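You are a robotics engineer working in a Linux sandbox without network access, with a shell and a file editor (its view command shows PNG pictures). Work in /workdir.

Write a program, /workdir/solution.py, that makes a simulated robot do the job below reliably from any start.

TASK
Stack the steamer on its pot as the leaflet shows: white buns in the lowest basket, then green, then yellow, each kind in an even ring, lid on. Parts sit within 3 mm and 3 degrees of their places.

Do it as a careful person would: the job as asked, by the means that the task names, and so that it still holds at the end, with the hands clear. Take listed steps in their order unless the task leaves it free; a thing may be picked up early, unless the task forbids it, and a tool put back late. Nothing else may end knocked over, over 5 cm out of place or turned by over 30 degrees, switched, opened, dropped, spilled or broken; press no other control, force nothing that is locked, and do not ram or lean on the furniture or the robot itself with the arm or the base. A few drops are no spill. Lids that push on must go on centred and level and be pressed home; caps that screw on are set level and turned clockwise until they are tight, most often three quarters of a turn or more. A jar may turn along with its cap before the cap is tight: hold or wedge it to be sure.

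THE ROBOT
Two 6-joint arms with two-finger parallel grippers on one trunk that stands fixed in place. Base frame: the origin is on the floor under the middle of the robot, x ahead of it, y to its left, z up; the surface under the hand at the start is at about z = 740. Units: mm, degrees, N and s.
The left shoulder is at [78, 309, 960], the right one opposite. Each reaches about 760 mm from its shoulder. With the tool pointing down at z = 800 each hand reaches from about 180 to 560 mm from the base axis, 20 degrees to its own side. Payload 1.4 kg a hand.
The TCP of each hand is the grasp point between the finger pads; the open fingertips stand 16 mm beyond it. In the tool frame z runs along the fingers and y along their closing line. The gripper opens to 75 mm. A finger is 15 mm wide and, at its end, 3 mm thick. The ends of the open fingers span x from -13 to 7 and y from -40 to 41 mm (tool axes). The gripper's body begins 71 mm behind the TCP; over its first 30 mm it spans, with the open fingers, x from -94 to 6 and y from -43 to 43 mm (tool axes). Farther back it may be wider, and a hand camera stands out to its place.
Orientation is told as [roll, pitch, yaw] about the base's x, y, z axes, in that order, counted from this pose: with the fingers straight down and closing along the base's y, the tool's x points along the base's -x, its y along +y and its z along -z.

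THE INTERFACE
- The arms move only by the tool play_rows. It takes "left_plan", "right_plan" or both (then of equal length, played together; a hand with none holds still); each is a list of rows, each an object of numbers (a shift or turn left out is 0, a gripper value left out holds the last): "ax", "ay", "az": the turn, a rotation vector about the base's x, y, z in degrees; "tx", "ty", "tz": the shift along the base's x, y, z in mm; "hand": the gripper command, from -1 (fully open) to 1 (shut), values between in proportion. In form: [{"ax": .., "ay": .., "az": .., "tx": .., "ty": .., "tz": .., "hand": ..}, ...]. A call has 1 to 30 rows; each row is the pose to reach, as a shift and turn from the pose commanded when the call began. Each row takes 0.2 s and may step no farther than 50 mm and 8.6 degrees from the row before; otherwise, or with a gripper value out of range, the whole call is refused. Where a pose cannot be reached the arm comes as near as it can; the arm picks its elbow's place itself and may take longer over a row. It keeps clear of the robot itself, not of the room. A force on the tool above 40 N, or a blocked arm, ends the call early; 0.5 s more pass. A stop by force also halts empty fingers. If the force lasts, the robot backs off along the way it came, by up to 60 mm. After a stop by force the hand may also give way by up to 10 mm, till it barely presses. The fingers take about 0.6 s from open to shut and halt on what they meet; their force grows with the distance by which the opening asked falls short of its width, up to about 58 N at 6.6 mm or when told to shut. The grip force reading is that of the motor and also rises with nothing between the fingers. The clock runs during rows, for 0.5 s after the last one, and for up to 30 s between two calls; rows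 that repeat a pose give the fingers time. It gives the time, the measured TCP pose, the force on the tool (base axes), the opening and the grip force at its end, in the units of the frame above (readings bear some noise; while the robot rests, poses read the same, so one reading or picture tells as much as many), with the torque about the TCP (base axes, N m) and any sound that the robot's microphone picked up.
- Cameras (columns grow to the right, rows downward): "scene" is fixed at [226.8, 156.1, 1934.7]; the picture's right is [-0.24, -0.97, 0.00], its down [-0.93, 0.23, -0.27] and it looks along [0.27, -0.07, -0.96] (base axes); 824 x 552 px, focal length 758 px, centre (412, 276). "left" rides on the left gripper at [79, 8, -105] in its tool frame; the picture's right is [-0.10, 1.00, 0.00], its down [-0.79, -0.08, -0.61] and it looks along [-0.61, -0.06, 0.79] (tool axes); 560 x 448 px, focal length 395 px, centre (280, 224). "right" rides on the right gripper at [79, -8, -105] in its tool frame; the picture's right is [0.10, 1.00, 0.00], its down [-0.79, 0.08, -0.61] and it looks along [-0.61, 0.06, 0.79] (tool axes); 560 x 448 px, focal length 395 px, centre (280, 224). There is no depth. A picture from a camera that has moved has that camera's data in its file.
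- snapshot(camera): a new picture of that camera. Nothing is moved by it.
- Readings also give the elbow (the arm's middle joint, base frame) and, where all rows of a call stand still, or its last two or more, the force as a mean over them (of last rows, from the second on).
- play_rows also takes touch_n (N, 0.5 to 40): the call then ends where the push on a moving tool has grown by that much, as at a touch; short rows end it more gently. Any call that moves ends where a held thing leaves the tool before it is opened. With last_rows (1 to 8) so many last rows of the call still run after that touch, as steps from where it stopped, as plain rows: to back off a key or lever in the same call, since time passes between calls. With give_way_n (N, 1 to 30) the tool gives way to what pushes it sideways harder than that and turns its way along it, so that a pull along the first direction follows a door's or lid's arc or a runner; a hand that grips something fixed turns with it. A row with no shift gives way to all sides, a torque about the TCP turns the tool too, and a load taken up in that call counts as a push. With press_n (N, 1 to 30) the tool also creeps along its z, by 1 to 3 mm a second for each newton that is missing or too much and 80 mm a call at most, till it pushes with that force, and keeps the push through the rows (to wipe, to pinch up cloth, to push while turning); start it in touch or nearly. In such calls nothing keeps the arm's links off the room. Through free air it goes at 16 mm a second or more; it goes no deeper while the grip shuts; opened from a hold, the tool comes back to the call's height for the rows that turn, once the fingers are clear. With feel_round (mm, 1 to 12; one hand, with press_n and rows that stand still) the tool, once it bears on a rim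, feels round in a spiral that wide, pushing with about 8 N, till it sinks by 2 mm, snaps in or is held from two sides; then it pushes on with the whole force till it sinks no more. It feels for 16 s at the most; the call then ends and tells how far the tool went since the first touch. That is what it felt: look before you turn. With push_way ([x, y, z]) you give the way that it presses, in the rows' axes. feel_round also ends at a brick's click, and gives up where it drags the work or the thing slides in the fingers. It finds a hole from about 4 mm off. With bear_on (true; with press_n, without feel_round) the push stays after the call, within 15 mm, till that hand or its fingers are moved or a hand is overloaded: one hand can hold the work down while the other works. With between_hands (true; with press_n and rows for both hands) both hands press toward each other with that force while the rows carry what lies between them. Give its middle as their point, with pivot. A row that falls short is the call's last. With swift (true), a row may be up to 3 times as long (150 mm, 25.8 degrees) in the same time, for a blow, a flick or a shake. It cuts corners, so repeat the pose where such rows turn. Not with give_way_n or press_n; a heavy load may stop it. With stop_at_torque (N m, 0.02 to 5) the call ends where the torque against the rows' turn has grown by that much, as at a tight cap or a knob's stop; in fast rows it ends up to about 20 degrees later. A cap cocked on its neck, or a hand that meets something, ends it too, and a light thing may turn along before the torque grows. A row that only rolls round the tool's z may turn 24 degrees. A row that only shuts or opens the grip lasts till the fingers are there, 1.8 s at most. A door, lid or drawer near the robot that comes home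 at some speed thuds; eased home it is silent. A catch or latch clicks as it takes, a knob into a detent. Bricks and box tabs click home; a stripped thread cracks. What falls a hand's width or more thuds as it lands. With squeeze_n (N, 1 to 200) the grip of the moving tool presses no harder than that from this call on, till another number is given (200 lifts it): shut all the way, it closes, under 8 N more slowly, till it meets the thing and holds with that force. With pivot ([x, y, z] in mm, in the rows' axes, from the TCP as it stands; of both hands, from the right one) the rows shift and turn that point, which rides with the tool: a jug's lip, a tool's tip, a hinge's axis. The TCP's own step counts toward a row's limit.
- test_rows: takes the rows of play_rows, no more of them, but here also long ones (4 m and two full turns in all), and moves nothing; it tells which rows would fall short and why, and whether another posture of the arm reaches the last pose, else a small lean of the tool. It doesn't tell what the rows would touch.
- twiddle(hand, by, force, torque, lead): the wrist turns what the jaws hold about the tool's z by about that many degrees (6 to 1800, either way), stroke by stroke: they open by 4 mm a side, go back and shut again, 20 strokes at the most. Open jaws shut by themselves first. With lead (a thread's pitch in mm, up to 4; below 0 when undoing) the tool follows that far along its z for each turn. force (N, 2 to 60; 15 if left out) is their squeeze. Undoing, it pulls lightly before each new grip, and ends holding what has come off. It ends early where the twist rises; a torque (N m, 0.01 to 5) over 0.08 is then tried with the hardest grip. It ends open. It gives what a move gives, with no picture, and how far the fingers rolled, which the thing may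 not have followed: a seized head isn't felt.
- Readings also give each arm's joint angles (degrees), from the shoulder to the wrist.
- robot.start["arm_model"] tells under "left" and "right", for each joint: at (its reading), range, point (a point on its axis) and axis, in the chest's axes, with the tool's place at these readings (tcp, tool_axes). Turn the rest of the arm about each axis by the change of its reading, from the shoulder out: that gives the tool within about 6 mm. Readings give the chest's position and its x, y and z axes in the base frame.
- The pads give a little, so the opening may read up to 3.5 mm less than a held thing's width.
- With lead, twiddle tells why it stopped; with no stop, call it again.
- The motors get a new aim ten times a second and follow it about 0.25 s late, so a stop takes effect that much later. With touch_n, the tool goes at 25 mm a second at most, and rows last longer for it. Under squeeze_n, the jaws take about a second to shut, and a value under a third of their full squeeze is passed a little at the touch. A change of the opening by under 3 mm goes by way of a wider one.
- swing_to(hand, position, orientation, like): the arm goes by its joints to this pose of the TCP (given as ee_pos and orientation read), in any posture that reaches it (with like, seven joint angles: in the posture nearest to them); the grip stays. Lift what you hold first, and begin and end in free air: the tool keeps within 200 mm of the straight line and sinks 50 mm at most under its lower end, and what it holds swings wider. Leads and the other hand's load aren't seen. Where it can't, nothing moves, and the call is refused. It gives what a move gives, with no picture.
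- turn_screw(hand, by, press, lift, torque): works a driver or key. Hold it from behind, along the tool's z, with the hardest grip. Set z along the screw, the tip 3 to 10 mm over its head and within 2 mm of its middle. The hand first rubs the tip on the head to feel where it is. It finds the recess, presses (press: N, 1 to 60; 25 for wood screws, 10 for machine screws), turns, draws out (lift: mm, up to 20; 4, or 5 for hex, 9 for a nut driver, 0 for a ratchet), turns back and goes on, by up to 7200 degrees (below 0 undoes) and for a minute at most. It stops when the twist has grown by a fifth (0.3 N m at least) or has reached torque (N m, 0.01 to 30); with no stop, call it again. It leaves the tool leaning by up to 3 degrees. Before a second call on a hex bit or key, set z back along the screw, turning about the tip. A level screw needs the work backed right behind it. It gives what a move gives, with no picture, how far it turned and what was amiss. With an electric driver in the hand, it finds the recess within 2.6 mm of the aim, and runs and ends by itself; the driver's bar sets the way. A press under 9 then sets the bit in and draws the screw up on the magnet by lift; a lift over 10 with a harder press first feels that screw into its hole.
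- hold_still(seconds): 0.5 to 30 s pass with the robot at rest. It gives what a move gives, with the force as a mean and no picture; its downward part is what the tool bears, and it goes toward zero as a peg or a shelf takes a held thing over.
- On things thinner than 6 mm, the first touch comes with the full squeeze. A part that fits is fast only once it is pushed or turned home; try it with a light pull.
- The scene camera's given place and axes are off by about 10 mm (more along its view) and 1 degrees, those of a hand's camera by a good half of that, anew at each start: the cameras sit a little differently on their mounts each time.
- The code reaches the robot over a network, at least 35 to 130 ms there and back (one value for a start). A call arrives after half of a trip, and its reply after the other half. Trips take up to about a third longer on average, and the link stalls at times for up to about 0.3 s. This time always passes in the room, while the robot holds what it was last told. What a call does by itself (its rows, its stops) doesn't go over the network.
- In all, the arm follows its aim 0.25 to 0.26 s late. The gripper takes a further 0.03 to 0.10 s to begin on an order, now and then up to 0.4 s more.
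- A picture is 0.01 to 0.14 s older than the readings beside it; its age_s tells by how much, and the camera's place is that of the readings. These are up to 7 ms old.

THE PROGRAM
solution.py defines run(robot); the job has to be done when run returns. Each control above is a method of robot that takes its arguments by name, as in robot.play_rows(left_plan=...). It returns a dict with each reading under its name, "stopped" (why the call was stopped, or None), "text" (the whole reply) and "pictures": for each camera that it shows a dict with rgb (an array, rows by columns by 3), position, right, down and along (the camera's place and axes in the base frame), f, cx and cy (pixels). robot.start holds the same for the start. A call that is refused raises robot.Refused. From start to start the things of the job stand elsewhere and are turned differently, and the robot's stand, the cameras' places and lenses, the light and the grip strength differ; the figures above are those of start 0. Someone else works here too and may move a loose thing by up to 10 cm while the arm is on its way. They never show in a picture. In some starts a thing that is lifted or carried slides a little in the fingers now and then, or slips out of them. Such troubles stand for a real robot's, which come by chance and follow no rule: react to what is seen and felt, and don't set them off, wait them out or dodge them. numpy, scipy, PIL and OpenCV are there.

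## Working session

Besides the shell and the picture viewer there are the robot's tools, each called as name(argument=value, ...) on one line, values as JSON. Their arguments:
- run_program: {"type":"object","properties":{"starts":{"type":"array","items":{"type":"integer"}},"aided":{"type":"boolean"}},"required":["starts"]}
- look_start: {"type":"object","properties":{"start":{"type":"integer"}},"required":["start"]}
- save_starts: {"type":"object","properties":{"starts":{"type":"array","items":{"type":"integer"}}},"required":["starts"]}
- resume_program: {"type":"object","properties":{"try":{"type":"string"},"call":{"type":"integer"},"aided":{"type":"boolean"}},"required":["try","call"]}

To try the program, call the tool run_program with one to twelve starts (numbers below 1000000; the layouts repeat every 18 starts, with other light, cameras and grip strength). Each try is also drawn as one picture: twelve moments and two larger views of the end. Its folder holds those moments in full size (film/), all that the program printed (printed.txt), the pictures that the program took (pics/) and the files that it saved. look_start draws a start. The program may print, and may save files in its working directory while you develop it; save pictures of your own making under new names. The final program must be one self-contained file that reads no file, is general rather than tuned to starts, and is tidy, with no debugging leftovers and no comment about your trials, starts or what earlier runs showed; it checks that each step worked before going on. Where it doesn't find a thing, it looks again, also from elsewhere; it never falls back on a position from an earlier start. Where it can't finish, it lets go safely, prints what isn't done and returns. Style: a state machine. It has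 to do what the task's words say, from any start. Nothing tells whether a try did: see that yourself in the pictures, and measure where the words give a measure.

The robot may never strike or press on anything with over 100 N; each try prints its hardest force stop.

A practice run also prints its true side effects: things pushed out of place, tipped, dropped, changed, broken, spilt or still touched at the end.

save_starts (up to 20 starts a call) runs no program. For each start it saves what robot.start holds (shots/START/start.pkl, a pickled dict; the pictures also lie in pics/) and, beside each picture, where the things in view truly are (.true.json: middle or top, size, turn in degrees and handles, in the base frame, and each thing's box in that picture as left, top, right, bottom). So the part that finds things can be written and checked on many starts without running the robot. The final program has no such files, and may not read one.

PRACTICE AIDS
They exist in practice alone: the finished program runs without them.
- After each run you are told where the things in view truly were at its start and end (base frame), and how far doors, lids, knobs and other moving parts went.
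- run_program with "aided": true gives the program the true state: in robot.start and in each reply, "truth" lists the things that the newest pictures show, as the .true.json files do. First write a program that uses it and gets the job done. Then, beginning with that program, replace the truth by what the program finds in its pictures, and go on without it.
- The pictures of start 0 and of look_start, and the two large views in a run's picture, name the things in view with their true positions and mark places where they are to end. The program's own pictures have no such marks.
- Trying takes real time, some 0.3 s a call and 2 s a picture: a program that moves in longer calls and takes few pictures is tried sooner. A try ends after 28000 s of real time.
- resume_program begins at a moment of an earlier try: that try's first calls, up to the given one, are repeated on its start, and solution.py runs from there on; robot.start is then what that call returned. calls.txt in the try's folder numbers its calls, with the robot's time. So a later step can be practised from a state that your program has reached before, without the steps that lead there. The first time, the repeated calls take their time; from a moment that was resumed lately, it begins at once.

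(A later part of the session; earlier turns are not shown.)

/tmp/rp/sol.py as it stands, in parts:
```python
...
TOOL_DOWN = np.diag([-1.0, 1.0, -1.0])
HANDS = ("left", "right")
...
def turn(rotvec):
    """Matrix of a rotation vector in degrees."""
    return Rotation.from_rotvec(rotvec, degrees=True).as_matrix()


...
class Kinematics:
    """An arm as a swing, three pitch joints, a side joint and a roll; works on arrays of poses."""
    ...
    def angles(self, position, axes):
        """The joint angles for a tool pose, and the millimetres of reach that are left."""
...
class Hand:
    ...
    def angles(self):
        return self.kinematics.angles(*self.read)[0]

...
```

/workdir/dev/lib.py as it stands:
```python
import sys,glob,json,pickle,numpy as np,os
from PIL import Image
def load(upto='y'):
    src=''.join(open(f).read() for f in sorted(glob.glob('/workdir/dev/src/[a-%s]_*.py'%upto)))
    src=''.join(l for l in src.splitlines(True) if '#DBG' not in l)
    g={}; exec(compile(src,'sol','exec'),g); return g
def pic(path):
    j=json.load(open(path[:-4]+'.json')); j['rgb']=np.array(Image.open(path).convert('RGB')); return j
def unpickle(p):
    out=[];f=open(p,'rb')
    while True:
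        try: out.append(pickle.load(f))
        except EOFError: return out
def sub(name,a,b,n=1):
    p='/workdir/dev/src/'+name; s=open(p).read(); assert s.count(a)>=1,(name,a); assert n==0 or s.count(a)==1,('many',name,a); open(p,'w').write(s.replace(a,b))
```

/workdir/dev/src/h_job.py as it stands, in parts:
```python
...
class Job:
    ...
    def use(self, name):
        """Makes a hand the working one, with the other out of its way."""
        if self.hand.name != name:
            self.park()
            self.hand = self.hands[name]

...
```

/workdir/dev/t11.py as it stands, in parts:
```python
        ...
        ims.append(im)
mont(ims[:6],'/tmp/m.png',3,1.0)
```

```bash
cd /workdir; cat > dev/jl.py <<'E'
import sys; sys.path.insert(0,'/workdir/dev')
from lib import *
G=load(); globals().update({k:v for k,v in G.items() if k[0]!='_'})
np.set_printoptions(precision=1,suppress=True,linewidth=200)
C=unpickle('runs/%s/calls.pkl'%sys.argv[1]); s=C[0][2]; h=sys.argv[4] if len(sys.argv)>4 else 'left'
K=Kinematics(s['arm_model'][h],np.array(s['chest position']))
print(K.limits.T, K.links, s['arm_model'][h]['range'])
for i in range(int(sys.argv[2]),int(sys.argv[3])+1):
    n,k,o=C[i]
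    if n!='play_rows' or h+'_plan' not in k: continue
    R=Rotation.from_euler('xyz',o[h+'_orientation'],degrees=True).as_matrix()@TOOL_DOWN
    a,sp=K.angles(np.array(o[h+'_ee_pos']),R); r=k[h+'_plan'][-1]
    print(i,o['t'],len(k[h+'_plan']),np.array([r.get(x,0) for x in('tx','ty','tz','ax','ay','az')]),np.array(o[h+'_ee_pos']),o[h+'_joint angles'],a,round(sp,1),o[h+'_wrist_force'],[l[:150] for l in o['text'].splitlines() if 'reach' in l or 'stopp' in l])
E
python3 dev/jl.py 012_start7 315 343
```

```text
[[-171.   -86.     6.   -72.2  -86.  -116. ]
 [ 146.   116.   140.    99.8   86.   116. ]] [264.  252.2  74. ] [[-148.0, 173.0], [-88.0, 118.0], [0.0, 0.0], [2.0, 175.0], [-88.0, 88.0], [2.0, 178.0], [-118.0, 118.0]]
315 462.0 3 [ 0.3  0.2 40.1  0.  -0.   0. ] [416.7  28.7 799.1] [35.0, 51.1, 0.0, 72.1, 50.1, 82.9, -3.3] [-34.9  51.1  58.3  63.9   7.1   3.4] 65.3 [-1.5, 1.5, -0.3] []
316 465.9 16 [103.8 128.7 136.5  -1.1   0.2  48.2] [533.5 153.6 935.1] [13.8, 57.1, 0.0, 29.8, 80.8, 85.9, 23.4] [-13.8  57.3  15.6  94.7   4.1 -23.4] 4.8 [1.1, -0.7, -1.6] []
318 467.6 2 [ -8.6   3.1 -18.9   0.5   1.9   0.6] [513.1 159.1 922.5] [13.7, 53.1, 0.0, 40.1, 78.5, 86.1, 24.1] [-13.7  53.2  26.2  92.4   3.9 -24. ] 13.4 [8.8, -2.7, 1.7] []
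319 468.6 2 [ 12.   -2.3 -24.5  -0.5  -2.2  -0.1] [522.1 155.7 893.7] [13.9, 52.8, 0.0, 47.3, 70.0, 86.1, 24.0] [-13.8  52.8  33.5  83.8   3.9 -24. ] 21.9 [-8.0, 2.9, -2.4] []
320 469.4 1 [ 3.   1.  -3.7 -0.1 -0.6  0.1] [526.8 157.8 893.6] [13.5, 52.8, 0.0, 47.3, 69.2, 85.9, 23.8] [-13.4  52.9  33.5  82.9   4.1 -23.7] 21.9 [-4.6, 0.8, -0.7] []
321 470.2 1 [-1.3 -0.8 -2.7  0.2  0.2 -0. ] [524.7 158.  887.8] [13.5, 52.8, 0.0, 48.6, 68.3, 85.9, 23.8] [-13.5  52.8  34.9  82.    4.1 -23.8] 23.8 [-8.4, 0.9, -2.0] []
322 471.1 1 [ 0.3 -1.   1.6  0.1 -0.2 -0.1] [525.5 156.3 891.2] [13.8, 52.7, 0.0, 48.0, 68.7, 86.2, 23.8] [-13.7  52.8  34.1  82.5   3.8 -23.8] 22.7 [-10.4, 3.5, -2.9] []
323 472.0 1 [-0.3  0.3 -0.9 -0.   0.1  0.1] [526.5 158.3 892.5] [13.5, 52.6, 0.0, 47.8, 68.7, 86.1, 23.8] [-13.5  52.6  34.1  82.5   3.9 -23.8] 22.7 [11.9, -2.3, 1.4] []
324 472.7 1 [-1.1 -1.2 -1.9 -0.   0.3 -0.1] [525.1 156.2 888.1] [13.8, 52.8, 0.0, 48.6, 68.2, 86.2, 23.9] [-13.8  52.8  34.8  82.    3.8 -23.9] 23.6 [5.9, -1.0, 2.0] []
325 473.6 1 [-0.   0.4  1.4 -0.1  0.   0.1] [523.8 156.3 888.2] [13.8, 52.6, 0.0, 48.9, 68.2, 86.1, 23.9] [-13.8  52.6  35.1  82.    3.9 -23.9] 24.0 [-11.4, 2.5, -3.1] []
326 474.5 1 [0 0 0 0 0 0] [524.2 157.1 888.5] [13.7, 52.6, 0.0, 48.9, 68.2, 86.1, 23.9] [-13.7  52.6  35.2  81.9   3.8 -23.9] 24.1 [0.5, -0.2, -0.5] []
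327 475.5 2 [-0.4 -0.7 11.7 -0.   0.1 -0.1] [524.7 156.7 903.2] [13.7, 52.3, 0.0, 46.0, 70.9, 86.1, 23.9] [-13.7  52.4  32.1  84.7   3.8 -23.9] 20.1 [-9.8, 2.4, -2.5] []
328 476.9 4 [-1.4 -0.  45.8  0.1  0.5 -0.1] [560.  147.8 957.8] [13.7, 58.2, 0.0, 23.1, 78.6, 86.0, 23.9] [-13.7  57.9   9.9  92.    4.1 -23.8] 1.9 [1.5, 0.0, -2.7] []
329 477.9 1 [0 0 0 0 0 0] [555.7 149.1 935.7] [13.7, 59.5, 0.0, 25.2, 78.2, 86.0, 23.9] [-13.6  59.4  11.9  91.7   4.1 -23.8] 2.8 [-4.8, 0.8, -6.4] []
330 479.3 14 [-22.9  44.6  41.8 -17.9  16.2  55.6] [512.8 160.6 965.4] [13.5, 50.5, 0.0, 34.9, 82.8, 85.9, 23.9] [-13.5  50.8  20.7  96.8   4.1 -23.8] 8.4 [10.6, -2.1, 1.0] ['left hand out of reach, approached as far as the arm can: row 3 (row 3: joint 4 at its end (1 is at the shoulder); short by 21.0 mm and 0.0 degrees)']
331 480.1 1 [-0.2  0.1 14.9 -0.  -0.   0. ] [513.3 160.2 969.1] [13.6, 50.2, 0.0, 34.6, 82.8, 85.9, 23.8] [-13.5  50.2  20.9  96.5   4.1 -23.8] 8.5 [3.3, -0.7, -0.3] ['left hand out of reach, approached as far as the arm can: row 1 (row 1: joint 4 at its end (1 is at the shoulder); short by 12.0 mm and 0.0 degrees)']
332 480.9 1 [0 0 0 0 0 0] [513.3 160.2 968.8] [13.6, 50.2, 0.0, 34.6, 82.8, 86.0, 23.9] [-13.6  50.3  20.9  96.5   4.  -23.9] 8.5 [1.7, 0.0, -1.3] []
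333 481.9 15 [ 19.4  41.6  48.6 -22.5  12.5  66.1] [514.7 161.1 997. ] [13.4, 47.2, 0.0, 33.6, 82.9, 85.9, 23.9] [-13.4  47.3  19.7  96.7   4.1 -23.9] 7.6 [10.2, -2.5, 2.5] ['left hand out of reach, approached as far as the arm can: row 2 (row 2: joint 4 at its end (1 is at the shoulder); short by 11.0 mm and 1.0 degrees)']
334 482.7 1 [-0.6  0.2 14.7 -0.  -0.   0. ] [ 517.9  159.2 1003.8] [13.6, 47.0, 0.0, 32.5, 82.6, 86.0, 23.9] [-13.5  47.1  18.6  96.4   4.1 -23.9] 6.8 [-2.8, 1.1, -3.6] ['left hand out of reach, approached as far as the arm can: row 1 (row 1: joint 4 at its end (1 is at the shoulder); short by 13.0 mm and 0.0 degrees)']
335 483.5 1 [0 0 0 0 0 0] [ 517.9  159.2 1003.9] [13.6, 47.0, 0.0, 32.5, 82.6, 86.0, 23.9] [-13.5  46.9  19.   96.2   4.1 -23.9] 7.1 [-2.5, 0.2, -3.3] []
336 486.7 13 [ 14.8  42.6  13.9 -24.4  17.7  64.8] [ 510.1  206.6 1011.2] [-0.7, 36.3, 0.0, 55.7, 79.0, 69.4, 79.4] [  0.7  36.3  41.9  92.8  20.6 -79.3] 34.1 [3.1, 0.3, 0.6] []
338 492.7 1 [0 0 0 0 0 0] [ 510.6  206.7 1011.7] [-0.7, 36.2, 0.0, 55.8, 78.8, 69.4, 79.7] [  0.8  36.2  42.   92.5  20.6 -79.7] 34.3 [0.9, -0.3, 1.1] []
339 496.3 15 [ -7.6 -43.7 -71.7  30.  -16.4 -59.1] [506.2 162.8 947.4] [14.9, 40.1, 0.0, 57.3, 67.7, 91.6, 30.4] [-14.9  40.1  43.5  81.3  -1.6 -30.4] 36.8 [5.7, -1.2, 2.5] []
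341 498.3 3 [ 17.3  -6.2 -29.3  -0.4  -4.3  -0.5] [520.  158.4 912.7] [15.4, 40.3, 0.0, 65.3, 56.4, 92.6, 30.1] [-15.3  40.3  51.5  70.2  -2.6 -30.1] 51.3 [9.7, -2.9, 1.8] []
342 499.1 1 [  3.4  -1.4 -13.   -0.6  -1.1   0. ] [521.9 157.2 897.9] [15.4, 40.0, 0.0, 69.2, 51.8, 92.5, 30.2] [-15.4  40.1  55.3  65.7  -2.5 -30.2] 59.0 [-7.4, 2.5, -1.7] []
343 499.8 1 [ 1.4 -0.2 -6.2 -0.2 -0.3 -0. ] [526.1 156.6 896.3] [15.4, 40.0, 0.0, 69.8, 50.2, 92.5, 30.1] [-15.3  40.   56.   63.9  -2.5 -30.1] 60.5 [6.6, -1.7, 1.1] []
```

```bash
cd /workdir; python3 - <<'E'
import sys,collections,re; sys.path.insert(0,'dev')
from lib import *
C=unpickle('runs/012_start7/calls.pkl')
print(C[328][1]); print(C[328][2]['text']); print({k:v for k,v in C[328][2].items() if k not in('text','truth')}.keys())
K=collections.Counter()
for f in glob.glob('runs/01*/calls.pkl'):
    for n,k,o in unpickle(f):
        for l in o.get('text','').splitlines():
            K[re.sub(r'[-\d.]+','#',l)[:110]]+=1
for l,c in K.most_common(): print(c,l)
# largest wrist readings
W=[(o[h+'_joint angles'][4],o[h+'_joint angles'][3],f[5:16],i) for f in glob.glob('runs/01*/calls.pkl') for i,(n,k,o) in enumerate(unpickle(f)) if n=='play_rows' for h in('left','right') if h+'_plan' in k]
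print(sorted(W)[-25:])
print(sorted(W,key=lambda w:w[1])[:25])
E
```

```text
{'left_plan': [{'tx': -0.34332055466836664, 'ty': -0.008480967765706282, 'tz': 11.46201654756237, 'ax': 0.026416834960072078, 'ay': 0.13056510157298143, 'az': -0.01798625222891601}, {'tx': -0.686641109336847, 'ty': -0.016961935531440986, 'tz': 22.92403309512474, 'ax': 0.052833669920143184, 'ay': 0.26113020314596186, 'az': -0.03597250445783237}, {'tx': -1.0299616640053273, 'ty': -0.02544290329717569, 'tz': 34.386049642687226, 'ax': 0.07925050488021529, 'ay': 0.3916953047189431, 'az': -0.05395875668674759}, {'tx': -1.373282218673694, 'ty': -0.03392387106288197, 'tz': 45.8480661902496, 'ax': 0.10566733984028677, 'ay': 0.5222604062919239, 'az': -0.07194500891566508}]}
t: 476.9
left_ee_pos: [560.0, 147.8, 957.8]
left_orientation: [-12.1, -16.8, 11.2]
left_wrist_force: [1.5, 0.0, -2.7]
left_moment: [-0.21, -0.9, -0.02]
left_gripper_width: 40.0
left_gripper_force: 0.0
left_joint angles: [13.7, 58.2, 0.0, 23.1, 78.6, 86.0, 23.9]
left_elbow: [296.2, 239.7, 1099.0]
right_ee_pos: [320.7, -405.2, 998.6]
right_orientation: [-0.2, -4.8, -21.9]
right_wrist_force: [1.0, 0.5, -0.6]
right_moment: [-0.03, -0.03, 0.01]
right_gripper_width: 39.9
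right_gripper_force: 0.1
right_joint angles: [-21.9, 7.2, 0.0, 92.0, 75.9, 90.2, 0.0]
right_elbow: [108.4, -319.9, 1223.4]
left joints allow a turn about the tool's z of: [0.0, -90.0]
chest position: [-0.1, -0.3, 960.1]
chest axes: [[1.0, 0.0, 0.0], [0.0, 1.0, 0.0], [0.0, 0.0, 1.0]]
dict_keys(['stopped', 't', 'left_ee_pos', 'left_orientation', 'left_wrist_force', 'left_moment', 'left_gripper_width', 'left_gripper_force', 'left_joint angles', 'left_elbow', 'right_ee_pos', 'right_orientation', 'right_wrist_force', 'right_moment', 'right_gripper_width', 'right_gripper_force', 'right_joint angles', 'right_elbow', "left joints allow a turn about the tool's z of", 'chest position', 'chest axes', 'pictures'])
2392 t: #
2392 left_ee_pos: [#, #, #]
2392 left_orientation: [#, #, #]
2392 left_wrist_force: [#, #, #]
2392 left_moment: [#, #, #]
2392 left_gripper_width: #
2392 left_gripper_force: #
2392 left_joint angles: [#, #, #, #, #, #, #]
2392 left_elbow: [#, #, #]
2392 right_ee_pos: [#, #, #]
2392 right_orientation: [#, #, #]
2392 right_wrist_force: [#, #, #]
2392 right_moment: [#, #, #]
2392 right_gripper_width: #
2392 right_gripper_force: #
2392 right_joint angles: [#, #, #, #, #, #, #]
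2392 right_elbow: [#, #, #]
2392 chest position: [#, #, #]
2392 chest axes: [[#, #, #], [#, #, #], [#, #, #]]
2231 left joints allow a turn about the tool's z of: [#, #]
563 taken
414 left_mean force: [#, #, #]
414 right_mean force: [#, #, #]
155 right joints allow a turn about the tool's z of: [#, #]
27 left hand out of reach, approached as far as the arm can: row # (row #: joint # at its end (# is at the should
[(87.5, 96.8, '011_start4/', 54), (87.6, 62.8, '010_start11', 236), (87.6, 62.9, '010_start11', 242), (87.6, 63.0, '010_start11', 241), (87.7, 62.0, '010_start11', 224), (87.7, 62.2, '010_start11', 226), (87.7, 62.4, '010_start11', 232), (87.7, 96.8, '011_start4/', 55), (87.7, 96.8, '011_start4/', 56), (87.7, 96.8, '011_start4/', 57), (87.8, 61.9, '010_start11', 223), (87.8, 62.0, '010_start11', 225), (87.8, 62.5, '010_start11', 229), (87.8, 62.5, '010_start11', 233), (87.8, 62.7, '010_start11', 237), (87.8, 62.9, '010_start11', 243), (87.8, 62.9, '010_start11', 244), (87.9, 62.4, '010_start11', 235), (88.0, 62.1, '010_start11', 227), (88.0, 62.4, '010_start11', 234), (88.0, 62.4, '010_start11', 238), (88.0, 62.4, '010_start11', 239), (88.0, 62.4, '010_start11', 240), (88.1, 62.0, '010_start11', 230), (88.1, 62.1, '010_start11', 231)]
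[(20.1, 16.2, '010_start11', 120), (19.2, 16.9, '010_start11', 118), (19.0, 17.5, '010_start11', 119), (18.9, 18.6, '010_start11', 123), (23.7, 18.9, '010_start11', 124), (18.8, 19.1, '010_start11', 122), (20.6, 19.6, '010_start11', 115), (17.7, 19.8, '010_start11', 121), (22.4, 20.4, '010_start11', 113), (17.2, 21.3, '010_start11', 117), (78.6, 23.1, '012_start7/', 328), (17.0, 23.2, '010_start11', 116), (66.4, 23.9, '012_start7/', 127), (78.2, 25.2, '012_start7/', 329), (61.8, 27.9, '012_start7/', 120), (60.4, 28.3, '012_start7/', 122), (60.3, 29.3, '012_start7/', 121), (63.7, 29.8, '012_start7/', 118), (80.8, 29.8, '012_start7/', 316), (59.3, 29.9, '012_start7/', 126), (18.6, 29.9, '011_start11', 78), (16.2, 29.9, '011_start11', 82), (20.8, 30.1, '010_start11', 92), (19.8, 30.8, '010_start11', 81), (15.1, 30.9, '011_start11', 83)]
```

```bash
cd /workdir; cat > dev/jl2.py <<'E'
import sys; sys.path.insert(0,'/workdir/dev')
from lib import *
G=load(); globals().update({k:v for k,v in G.items() if k[0]!='_'})
np.set_printoptions(precision=1,suppress=True,linewidth=200)
R=[]
for F in sorted(glob.glob('runs/01*')):
  C=unpickle(F+'/calls.pkl'); s=C[0][2]
  for h in HANDS:
    K=Kinematics(s['arm_model'][h],np.array(s['chest position']))
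    rd=lambda o:(np.array(o[h+'_ee_pos']),Rotation.from_euler('xyz',o[h+'_orientation'],degrees=True).as_matrix()@TOOL_DOWN)
    p,A=rd(s)
    for i,(n,k,o) in enumerate(C):
        if n!='play_rows' or h+'_plan' not in k: continue
        r=k[h+'_plan'][-1]; d=np.array([r.get(x,0) for x in('tx','ty','tz','ax','ay','az')],float)
        p=p+d[:3]; A=turn(d[3:])@A
        if 'out of reach' in o['text']: break
        a=K.angles(*rd(o))[0]; c=K.angles(p,A)[0]
        R.append((F[5:],i,c,a-c))
pickle.dump(R,open('/tmp/jl.pkl','wb'))
c=np.array([r[2] for r in R]); e=np.array([r[3] for r in R])
for lo in range(0,105,5):
    m=(c[:,3]>=lo)&(c[:,3]<lo+5)
    if m.any(): print('wrist',lo,m.sum(),np.median(e[m],0),e[m].std(0))
for lo in range(0,50,5):
    m=(c[:,2]>=lo)&(c[:,2]<lo+5)
    if m.any(): print('elbow',lo,m.sum(),np.median(e[m],0),e[m].std(0))
for r in R:
    if abs(r[3]).max()>2.5: print(*r)
E
python3 dev/jl2.py | head -80
```

```text
wrist 0 19 [ 0.  -0.3  0.1  0.2 -0.1 -0. ] [0.1 0.1 0.3 0.4 0.2 0.2]
wrist 5 9 [-0.  -0.2  0.2  0.2  0.  -0. ] [0.2 0.4 0.4 0.3 0.3 0.1]
wrist 10 33 [ 0.  -0.3  0.1  0.  -0.   0.1] [0.1 0.3 0.4 0.5 0.1 0.2]
wrist 15 19 [-0.  -0.3  0.1  0.3  0.  -0.1] [0.1 0.5 0.6 0.6 0.2 0.1]
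wrist 20 50 [-0.  -0.2  0.1  0.  -0.1 -0. ] [0.2 0.4 0.4 0.4 0.2 0.2]
wrist 25 74 [ 0.  -0.2  0.2 -0.  -0.   0. ] [0.1 0.4 0.7 0.5 0.1 0.2]
wrist 30 71 [ 0.1 -0.3  0.1  0.1  0.1  0.1] [0.2 0.6 1.1 0.8 0.2 0.2]
wrist 35 105 [ 0.  -0.2  0.1  0.1  0.1  0. ] [0.1 0.5 0.9 0.7 0.2 0.2]
wrist 40 69 [ 0.  -0.1  0.2 -0.1  0.1  0. ] [0.1 0.4 0.5 0.4 0.2 0.2]
wrist 45 67 [-0.  -0.2  0.2 -0.1  0.   0. ] [0.1 0.5 0.5 0.6 0.3 0.2]
wrist 50 105 [-0.  -0.1 -0.   0.1 -0.   0. ] [0.2 0.4 0.4 0.4 0.3 0.2]
wrist 55 110 [ 0.   0.1  0.1  0.1 -0.   0. ] [0.2 0.4 0.6 0.4 0.3 0.2]
wrist 60 128 [ 0.1 -0.1  0.   0.1 -0.1  0.1] [0.2 0.4 0.5 0.7 0.2 0.2]
wrist 65 217 [-0.   0.1  0.1  0.1 -0.   0. ] [0.1 0.4 0.5 0.4 0.2 0.2]
wrist 70 222 [ 0.   0.1 -0.1  0.2  0.   0. ] [0.2 0.4 0.6 0.4 0.2 0.2]
wrist 75 224 [-0.   0.1  0.1  0.   0.1 -0. ] [0.2 0.4 0.5 0.3 0.2 0.2]
wrist 80 97 [-0.1  0.  -0.   0.  -0.   0.1] [0.2 0.3 0.5 0.3 0.2 0.2]
wrist 85 125 [-0.  -0.   0.1 -0.   0.   0. ] [0.2 0.3 0.4 0.3 0.2 0.2]
wrist 90 83 [-0.   0.1  0.1 -0.1 -0.1  0. ] [0.1 0.4 0.5 0.3 0.2 0.2]
wrist 95 63 [-0.   0.1 -0.  -0.1 -0.  -0. ] [0.2 0.4 0.4 0.4 0.1 0.2]
wrist 100 3 [-0.1  0.4  0.5 -0.1  0.   0.1] [0.2 0.5 0.4 0.3 0.1 0. ]
elbow 0 10 [-0.1 -2.   3.8 -2.4 -0.   0.1] [0.2 1.5 3.2 5.  0.2 0.2]
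elbow 5 4 [-0.2  0.3 -0.8  0.5  0.1 -0.1] [0.2 1.3 2.4 1.4 0.2 0.2]
elbow 10 3 [-0.1 -1.   2.  -1.  -0.1  0.2] [0.1 0.4 0.4 0.2 0.  0.1]
elbow 15 35 [ 0.1 -0.   0.1 -0.   0.   0. ] [0.1 0.6 1.1 0.8 0.1 0.2]
elbow 20 28 [-0.1 -0.3  0.2 -0.2  0.1 -0.1] [0.1 0.3 0.7 0.6 0.2 0.2]
elbow 25 12 [ 0.  -0.6  1.  -0.6 -0.  -0.1] [0.1 0.6 0.8 0.5 0.1 0.2]
elbow 30 47 [-0.  -0.   0.2 -0.  -0.   0. ] [0.1 0.5 0.5 0.4 0.1 0.2]
elbow 35 43 [ 0.  -0.  -0.1  0.1 -0.   0. ] [0.2 0.5 0.5 0.4 0.2 0.2]
elbow 40 57 [ 0.1 -0.2  0.3 -0.1  0.   0.1] [0.1 0.4 0.5 0.4 0.2 0.2]
elbow 45 103 [-0.  -0.1  0.4 -0.2 -0.   0. ] [0.1 0.4 0.7 0.5 0.2 0.2]
010_start11 113 [-31.3  84.2   7.8  35.4  -7.6  -3.4] [-0.1  1.7 -2.9  1.7  0.1 -0.1]
010_start11 115 [-31.   85.9   8.3  32.7  -7.6  -3.1] [-0.2  1.2 -3.1  2.   0.2 -0.1]
010_start11 117 [-30.7  92.5   0.   34.8  -7.3  -3. ] [-0.2 -3.7  7.1 -3.6 -0.4 -0.4]
010_start11 118 [-30.8  92.6   0.   34.9  -7.2  -2.9] [-0.4 -1.5  2.6 -1.6 -0.4 -0.1]
010_start11 119 [-30.7  92.7   0.   35.2  -7.2  -3.1] [-0.1 -1.5  3.  -2.  -0.2 -0. ]
010_start11 120 [-30.9  92.5   0.   35.3  -7.3  -3.2] [-0.2 -1.6  2.5 -1.6 -0.2  0. ]
010_start11 121 [-30.9  92.7   0.   35.3  -7.4  -3.2] [-0.1 -2.4  4.7 -3.2  0.   0.1]
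010_start11 122 [-31.   92.6   0.   35.6  -7.5  -3.4] [-0.2 -2.5  4.7 -2.7 -0.1  0. ]
010_start11 123 [-31.   92.6   0.   35.6  -7.5  -3.4] [-0.1 -1.4  2.9 -1.9  0.2  0.1]
011_start6 680 [-7.6 32.1 47.6 70.8 -4.3 -6.8] [-0.2 -1.3  2.7 -1.6 -0.4 -0.3]
011_start6 681 [-7.6 32.1 47.6 70.8 -4.3 -6.8] [-0.2 -1.3  2.6 -1.6 -0.4 -0.3]
011_start6 746 [36.6 51.5 64.4 60.8 24.1 -6.2] [ 0.3 -0.7 -0.7  2.7 -0.1  0.5]
011_start6 747 [36.6 51.5 64.8 60.3 24.  -6.2] [ 0.2 -0.8 -0.9  3.1  0.   0.4]
011_start6 748 [36.6 51.5 64.8 60.3 24.  -6.2] [ 0.3 -0.9 -0.8  3.2  0.   0.5]
012_start7 328 [-14.   63.5   0.  106.4   4.  -24.2] [  0.3  -5.6   9.9 -14.4   0.1   0.4]
012_start7 329 [-14.   63.5   0.  106.4   4.  -24.2] [  0.3  -4.1  11.9 -14.7   0.    0.4]
```

```bash
cd /workdir; cat > dev/jl3.py <<'E'
import sys; sys.path.insert(0,'/workdir/dev')
from lib import *
import matplotlib; matplotlib.use('Agg'); import matplotlib.pyplot as plt
R=pickle.load(open('/tmp/jl.pkl','rb'))
runs=['011_start11','011_start6','012_start7']
fig,ax=plt.subplots(len(runs),4,figsize=(18,12))
for r,name in enumerate(runs):
    Q=[q for q in R if q[0]==name]
    D=[]
    for a,b in zip(Q,Q[1:]):
        dc=b[2]-a[2]
        if b[1]==a[1]+1 and abs(dc).max()<1.5 and abs(dc).max()>0.01: D.append((dc,-a[3],dc+b[3]-a[3]))
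    D=np.array(D)
    for j in range(4):
        s=ax[r,j].scatter(D[:,0,j]+D[:,1,j],D[:,2,j],c=D[:,0,j],cmap='coolwarm',vmin=-.5,vmax=.5,s=12); ax[r,j].grid(); ax[r,j].set_title(name+' j%d: moved vs (new cmd - old actual), colour dcmd'%j,fontsize=9)
        l=(0.6,1.5,2,1.5)[j]; ax[r,j].set_xlim(-l,l); ax[r,j].set_ylim(-l,l)
plt.tight_layout(); plt.savefig('/tmp/m.png',dpi=90)
E
python3 dev/jl3.py
```

```text
Traceback (most recent call last):
  File "/workdir/dev/jl3.py", line 3, in <module>
    import matplotlib; matplotlib.use('Agg'); import matplotlib.pyplot as plt
    ^^^^^^^^^^^^^^^^^
ModuleNotFoundError: No module named 'matplotlib'
```

View /tmp/m.png

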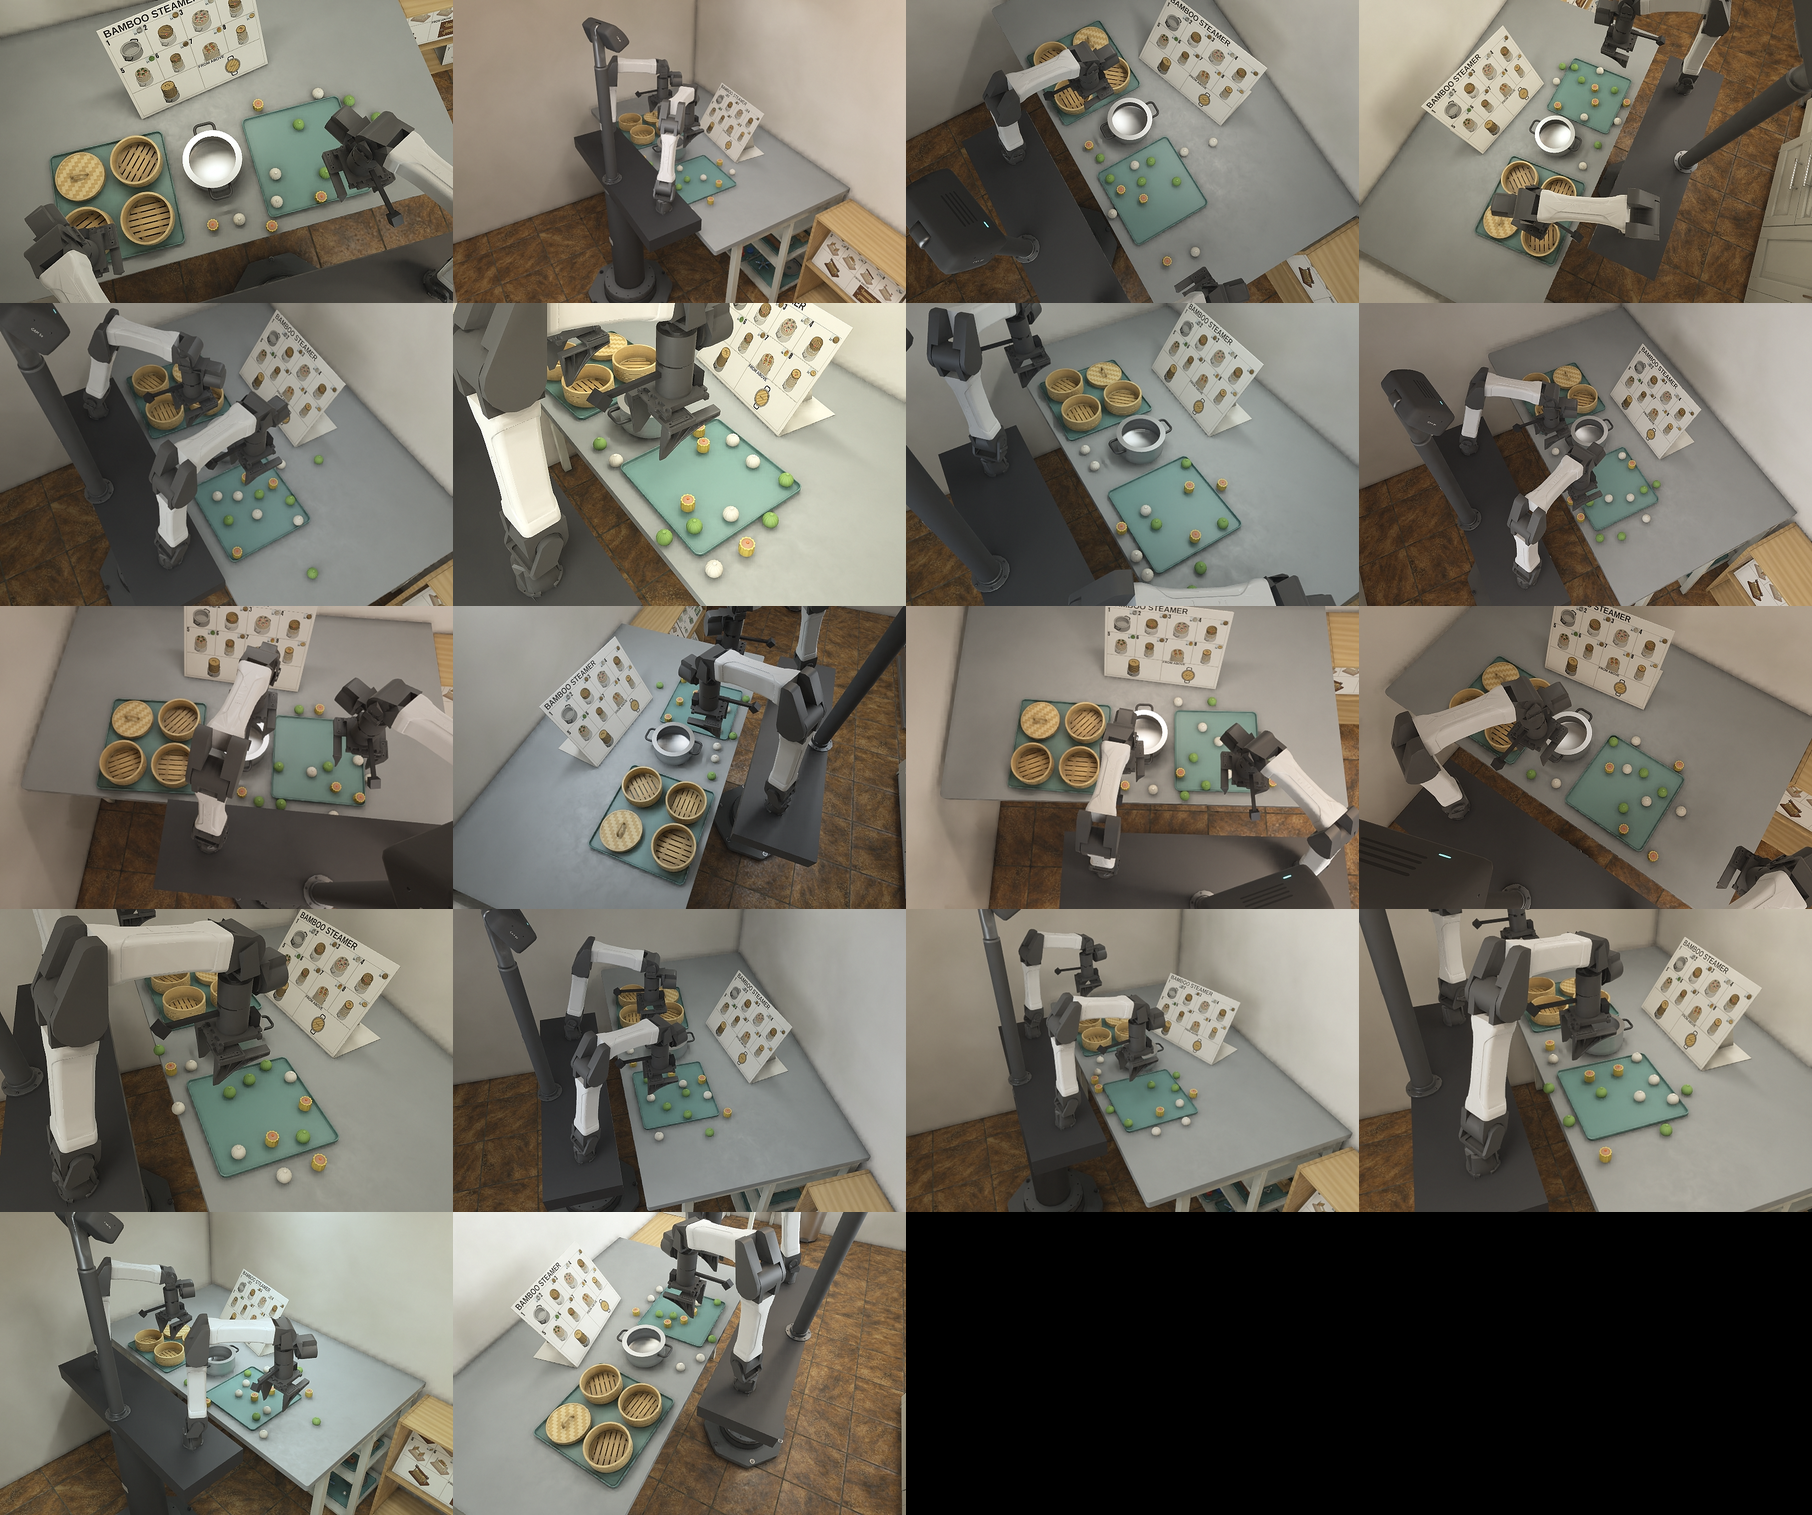

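```bash
cd /workdir; cat > dev/jl3.py <<'E'
import sys; sys.path.insert(0,'/workdir/dev')
from lib import *
np.set_printoptions(precision=2,suppress=True,linewidth=200)
R=pickle.load(open('/tmp/jl.pkl','rb'))
for name in ['011_start11','011_start6','011_start4','012_start7']:
    Q=[q for q in R if q[0]==name]; D=[]
    for z,a,b in zip(Q,Q[1:],Q[2:]):
        dc=b[2]-a[2]
        if b[1]==a[1]+1 and abs(dc).max()<1.2 and abs(dc).max()>0.01: D.append((dc,-a[3],dc+b[3]-a[3],a[2]-z[2]+a[3]-z[3]))
    D=np.array(D); print(name,len(D))
    for j in range(5):
        dc,lag,mv,prev=D[:,:,j].T
        X=np.c_[dc,lag,np.sign(dc),np.tanh(prev/0.3),np.ones(len(D))]; w=np.linalg.lstsq(X,mv,rcond=None)[0]
        X2=np.c_[dc]; w2=np.linalg.lstsq(X2,mv,rcond=None)[0]
        print('  j',j,'w(dc,lag,sgn,prev,1)',w,'res',(mv-X@w).std().round(3),'| gain',w2,'res',(mv-X2@w2).std().round(3),'sd dc',dc.std().round(2),'sd lag',lag.std().round(2))
Q=[q for q in R if q[0]=='012_start7' and 105<q[1]<165]
for a,b in zip(Q,Q[1:]): print(b[1],(b[2]-a[2])[:5],(b[2]-a[2]+b[3]-a[3])[:5],-b[3][:5])
E
python3 dev/jl3.py; grep -h "set down" runs/011*/debug.txt runs/012*/debug.txt | sed 's/.*lag \[[^]]*\] //; s/ (.*//' | tr '\n' ' '
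```

```text
011_start11 117
  j 0 w(dc,lag,sgn,prev,1) [ 0.88  0.35  0.   -0.05  0.  ] res 0.084 | gain [0.99] res 0.098 sd dc 0.2 sd lag 0.15
  j 1 w(dc,lag,sgn,prev,1) [ 0.88  0.34 -0.03  0.02  0.05] res 0.177 | gain [1.02] res 0.218 sd dc 0.27 sd lag 0.38
  j 2 w(dc,lag,sgn,prev,1) [ 0.5   0.64  0.04 -0.01 -0.03] res 0.308 | gain [1.04] res 0.413 sd dc 0.3 sd lag 0.49
  j 3 w(dc,lag,sgn,prev,1) [ 0.64  0.7  -0.02  0.02  0.08] res 0.267 | gain [0.82] res 0.354 sd dc 0.36 sd lag 0.35
  j 4 w(dc,lag,sgn,prev,1) [ 0.63  0.28  0.01 -0.03 -0.03] res 0.124 | gain [0.75] res 0.139 sd dc 0.18 sd lag 0.23
011_start6 150
  j 0 w(dc,lag,sgn,prev,1) [ 0.78  0.23  0.01 -0.02  0.01] res 0.092 | gain [0.86] res 0.1 sd dc 0.16 sd lag 0.16
  j 1 w(dc,lag,sgn,prev,1) [ 0.81  0.16 -0.04  0.04 -0.01] res 0.175 | gain [0.85] res 0.191 sd dc 0.33 sd lag 0.39
  j 2 w(dc,lag,sgn,prev,1) [ 0.84  0.34 -0.05  0.04  0.12] res 0.261 | gain [0.82] res 0.312 sd dc 0.3 sd lag 0.49
  j 3 w(dc,lag,sgn,prev,1) [ 0.49  0.06  0.07  0.06 -0.06] res 0.296 | gain [0.68] res 0.305 sd dc 0.39 sd lag 0.6
  j 4 w(dc,lag,sgn,prev,1) [0.49 0.35 0.01 0.01 0.01] res 0.147 | gain [0.74] res 0.17 sd dc 0.16 sd lag 0.25
011_start4 1
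  j 0 w(dc,lag,sgn,prev,1) [ 0.   -0.01  0.03 -0.01 -0.03] res 0.0 | gain [17.41] res 0.0 sd dc 0.0 sd lag 0.0
  j 1 w(dc,lag,sgn,prev,1) [0.26 0.05 0.23 0.23 0.23] res 0.0 | gain [0.89] res 0.0 sd dc 0.0 sd lag 0.0
  j 2 w(dc,lag,sgn,prev,1) [0.   0.02 0.08 0.08 0.08] res 0.0 | gain [5.86] res 0.0 sd dc 0.0 sd lag 0.0
  j 3 w(dc,lag,sgn,prev,1) [ 0.32  0.07  0.29  0.29 -0.29] res 0.0 | gain [1.11] res 0.0 sd dc 0.0 sd lag 0.0
  j 4 w(dc,lag,sgn,prev,1) [-0. -0. -0. -0. -0.] res 0.0 | gain [-0.09] res 0.0 sd dc 0.0 sd lag 0.0
012_start7 76
  j 0 w(dc,lag,sgn,prev,1) [ 0.98  0.18 -0.01 -0.04  0.01] res 0.073 | gain [1.06] res 0.078 sd dc 0.13 sd lag 0.17
  j 1 w(dc,lag,sgn,prev,1) [ 0.62  0.2  -0.04  0.    0.02] res 0.164 | gain [0.61] res 0.175 sd dc 0.28 sd lag 0.33
  j 2 w(dc,lag,sgn,prev,1) [ 0.79  0.35 -0.02  0.11  0.04] res 0.323 | gain [0.83] res 0.362 sd dc 0.35 sd lag 0.4
  j 3 w(dc,lag,sgn,prev,1) [ 0.78  0.36 -0.02  0.13  0.05] res 0.29 | gain [0.87] res 0.328 sd dc 0.41 sd lag 0.35
  j 4 w(dc,lag,sgn,prev,1) [ 0.9   0.21 -0.02  0.01 -0.  ] res 0.099 | gain [0.81] res 0.113 sd dc 0.15 sd lag 0.23
108 [ 0.01  0.64  2.58 -3.57 -0.27] [ 0.03  0.65  2.27 -3.21 -0.18] [ 0.19  0.07  0.59 -0.68  0.06]
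109 [-0.02  0.41  1.43 -1.89 -0.09] [ 0.2   0.39  1.32 -1.8   0.04] [-0.04  0.08  0.7  -0.76 -0.07]
110 [-0.17 -0.01  0.11 -0.07 -0.1 ] [-0.15 -0.02  0.22 -0.2  -0.01] [-0.06  0.09  0.59 -0.63 -0.16]
111 [0. 0. 0. 0. 0.] [ 0.08 -0.08  0.62 -0.5   0.11] [-0.14  0.17 -0.03 -0.13 -0.27]
112 [-0.07 -0.54 -2.3   2.8  -0.11] [-0.23 -0.23 -1.46  2.28 -0.15] [ 0.02 -0.14 -0.87  0.39 -0.23]
113 [  0.19  -1.17 -10.5   11.04   0.05] [  0.3   -1.48 -10.61  10.85  -0.11] [-0.09  0.17 -0.76  0.58 -0.06]
114 [0. 0. 0. 0. 0.] [ 0.03  0.06 -0.38  0.36  0.1 ] [-0.12  0.11 -0.38  0.22 -0.16]
115 [-11.4   -3.35  -0.15   5.58 -15.25] [-11.23  -2.95  -0.37   5.7  -15.02] [-0.29 -0.29 -0.16  0.1  -0.39]
117 [0. 0. 0. 0. 0.] [-0.23 -0.25  0.41 -0.23 -0.35] [-0.06 -0.04 -0.57  0.33 -0.04]
118 [-27.56  31.7  -28.16  -5.91   5.21] [-27.63  30.68 -26.69  -6.54   5.1 ] [ 0.02  0.97 -2.03  0.96  0.06]
120 [ 0.15  3.27 -2.15 -1.63 -0.21] [ 0.03  2.79 -1.87 -1.95 -0.24] [ 0.15  1.45 -2.31  1.29  0.09]
121 [ 0.17  0.49  2.31 -1.96 -0.02] [ 0.16  1.58  1.38 -1.52  0.01] [ 0.16  0.36 -1.38  0.85  0.06]
122 [-0.   -0.66  1.87 -1.81 -0.03] [ 0.05  0.41 -1.47  0.42  0.1 ] [ 0.1  -0.71  1.97 -1.37 -0.07]
123 [-0.04 -0.63  2.17 -1.5  -0.1 ] [-0.01 -1.02  3.63 -2.58 -0.09] [ 0.07 -0.32  0.51 -0.3  -0.09]
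124 [-0.03  0.02 -0.33  0.32 -0.04] [ 0.01 -0.37  0.76 -0.26  0.05] [ 0.03  0.07 -0.58  0.29 -0.18]
125 [-0.04  0.32 -0.94  0.54 -0.08] [-0.05 -0.02 -0.48  0.28 -0.18] [ 0.04  0.41 -1.04  0.55 -0.07]
126 [0. 0. 0. 0. 0.] [-0.02  0.48 -1.88  1.16  0.01] [ 0.06 -0.07  0.84 -0.62 -0.08]
127 [ 0.04 -0.16 -8.76  8.92  0.01] [ 0.16 -1.51 -5.69  7.01  0.09] [-0.06  1.28 -2.23  1.3  -0.16]
128 [ 31.82 -23.95  20.31  14.21  13.58] [ 31.75 -21.94  17.52  15.92  13.16] [ 0.01 -0.73  0.56 -0.42  0.26]
129 [11.42 -3.9  13.13 -5.39  4.8 ] [11.49 -3.68 12.99 -5.16  4.82] [-0.06 -0.94  0.7  -0.65  0.24]
131 [ 0.02 -0.36  5.59 -5.91  0.45] [ 0.08 -0.8   5.91 -6.05  0.41] [-0.12 -0.51  0.38 -0.52  0.28]
132 [-0.01  1.11  2.51 -3.43 -0.21] [-0.05  0.21  2.82 -3.66  0.04] [-0.08  0.39  0.07 -0.29  0.03]
133 [ 0.04  1.36  0.71 -1.24 -0.25] [-0.07  1.3   0.94 -1.76 -0.19] [ 0.03  0.45 -0.17  0.23 -0.03]
134 [ 0.08  0.02 -0.13  0.37 -0.05] [ 0.1  -0.11  0.18  0.1   0.05] [ 0.01  0.58 -0.48  0.5  -0.13]
135 [0. 0. 0. 0. 0.] [-0.02  0.21 -0.25  0.18 -0.07] [ 0.03  0.36 -0.23  0.32 -0.06]
136 [ 0.03 -0.83 -1.4   2.09  0.07] [ 0.12 -0.08 -1.75  2.43  0.06] [-0.07 -0.39  0.12 -0.02 -0.05]
137 [-0.08 -1.71 -9.11 10.08  0.01] [ 0.01 -1.84 -8.73  9.85  0.01] [-0.15 -0.26 -0.25  0.21 -0.05]
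138 [0. 0. 0. 0. 0.] [-0.07 -0.18  0.56 -0.29  0.03] [-0.08 -0.08 -0.81  0.5  -0.08]
139 [ 4.47 -3.28 -2.77 -5.27  0.58] [ 4.41 -2.36 -4.6  -4.04  0.55] [-0.02 -1.    1.02 -0.73 -0.04]
141 [0. 0. 0. 0. 0.] [ 0.07 -0.45  0.84 -0.65 -0.07] [-0.08 -0.54  0.18 -0.08  0.03]
142 [-39.39  25.28  -6.91 -59.86 -12.82] [-39.37  24.18  -6.88 -59.87 -12.71] [-0.1   0.56  0.15 -0.08 -0.08]
144 [-0.18  2.56  1.06 -2.78 -0.04] [-0.16  2.84  0.96 -2.21 -0.06] [-0.12  0.27  0.24 -0.65 -0.05]
145 [-0.03  0.91  0.39 -1.95  0.15] [ 0.02  1.15  0.15 -1.8   0.18] [-0.17  0.03  0.48 -0.8  -0.08]
146 [-0.06  0.65  0.3  -1.1  -0.04] [-0.04  0.19  1.07 -2.06 -0.12] [-0.18  0.49 -0.29  0.16  0.01]
147 [-0.01  0.34 -0.56  0.71  0.07] [ 0.03  0.63 -1.04  1.01  0.06] [-0.22  0.2   0.19 -0.14  0.02]
148 [0. 0. 0. 0. 0.] [ 0.01  0.04  0.38 -0.31  0.13] [-0.23  0.17 -0.19  0.17 -0.11]
149 [ 0.04 -4.09 -1.07  5.15  0.03] [-0.07 -3.29 -0.84  5.13  0.02] [-0.12 -0.63 -0.42  0.19 -0.09]
150 [ 22.63 -33.28  37.38  22.27 -43.31] [ 22.59 -33.95  37.25  22.1  -42.83] [-0.09  0.04 -0.28  0.36 -0.58]
152 [-0.01  1.78  2.79 -4.32 -0.65] [-0.03  1.33  2.46 -3.91 -0.58] [-0.07  0.49  0.05 -0.04 -0.65]
153 [ 0.05  2.05  2.03 -3.87 -0.19] [-0.    2.34  1.68 -3.42 -0.25] [-0.02  0.19  0.4  -0.5  -0.59]
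154 [ 0.04  0.42  1.1  -1.91  0.06] [-0.04  0.6   0.8  -1.75 -0.08] [ 0.06  0.01  0.7  -0.66 -0.45]
155 [ 0.06 -0.15  0.24 -0.12  0.1 ] [ 0.09  0.    0.23 -0.14 -0.05] [ 0.03 -0.14  0.7  -0.64 -0.3 ]
156 [-0.01 -0.15  0.07 -0.02  0.14] [-0.05 -0.09  0.27 -0.19  0.01] [ 0.07 -0.19  0.5  -0.47 -0.17]
157 [ 0.03 -0.08 -0.13  0.12  0.13] [ 0.1   0.01 -0.08  0.1  -0.01] [ 0.01 -0.28  0.45 -0.44 -0.03]
158 [-0.04 -0.09 -0.07  0.05  0.14] [-0.09 -0.02 -0.13  0.31  0.04] [ 0.06 -0.35  0.51 -0.7   0.06]
159 [ 0.03 -0.07  0.02 -0.18  0.11] [-0.02  0.03  0.05 -0.13 -0.1 ] [ 0.11 -0.45  0.48 -0.75  0.27]
160 [0. 0. 0. 0. 0.] [ 0.08  0.    0.05 -0.28  0.1 ] [ 0.02 -0.46  0.42 -0.47  0.17]
161 [-0.08 -1.11 -1.12  2.44 -0.1 ] [-0.1  -1.1  -0.35  1.73  0.  ] [ 0.05 -0.47 -0.34  0.24  0.07]
162 [ 0.06 -3.41 -6.73 10.03 -0.08] [ 0.14 -3.55 -6.65  9.94 -0.  ] [-0.03 -0.32 -0.42  0.32 -0.01]
163 [0. 0. 0. 0. 0.] [-0.05  0.03 -0.04  0.08 -0.03] [ 0.02 -0.35 -0.39  0.24  0.02]
164 [ 15.31  -1.54 -11.89  24.56  52.64] [ 15.21  -1.72 -12.24  24.85  52.23] [ 0.12 -0.16 -0.04 -0.05  0.43]
[-0.1  0.1  0.5] [-0.5 -0.3 -0.3] [-0.8  0.5 -0.7] [-0.  -0.2  0.2] [-0.4  0.4  0.1] [ 0.6 -0.2  0.6] [ 0.4 -0.4 -0.3] [-0.2  0.7 -0.2] [ 0.2  0.2 -0.7] [-0.2  0.6 -0.1] [ 0.1 -0.2  0.5] [ 0.   0.4 -1. ] [-0.2  0.4  0.2] [-0.5 -0.  -0.4] [ 0.1 -0.3 -0.6] [ 0.4 -0.3 -0.3] [-0.4 -0.5 -0.5] [0.4 0.3 0.7] [0.5 0.2 0.4] [-0.1  0.6  0.7] [ 0.6 -0.3 -0.1] [ 0.5 -0.1 -0.8] [-0.2  0.9  0.3] [ 0.1  0.4 -0.9] [ 0.3 -0.3  0.8] [ 0.2  0.1 -0.1] [-0.4  0.4  0.5] [ 0.5  0.  -0.9] [-0.3 -0.5 -0.3] [-0.1  0.3 -0.3] [-0.2  0.5  0.1] [ 0.4  0.1 -0.8] [0.1 0.1 0.2] [ 0.2  0.1 -0.6] [1.6 0.2 5.8] [ 0.2 -0.5  2. ] [ 0.2  0.3 -0.3] [ 0.2 -0.4 -0.4] [-0.6  0.3 -0.9] [ 0.4  0.5 -0.2] [-0.  -0.2 -1.4] [-0.4  0.3 -0.8] [ 0.1  0.4 -0.6] [0.2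 0.5 0.9] [-1.3 -0.4 -1.8] [ 0.5  0.8 -1.2] [ 0.4 -0.2  0.4] [-0.3 -0.   0. ] [-0.1  0.3  0.3] [-0.1  0.2  0.6] [-1.6 -0.1 -0.5] [ 0.1 -0.  -0.2] [ 0.1  0.5 -0. ] [0.7 0.2 0.2] [-0.6 -0.4 -2.4] [1.  1.  1.1] 
```

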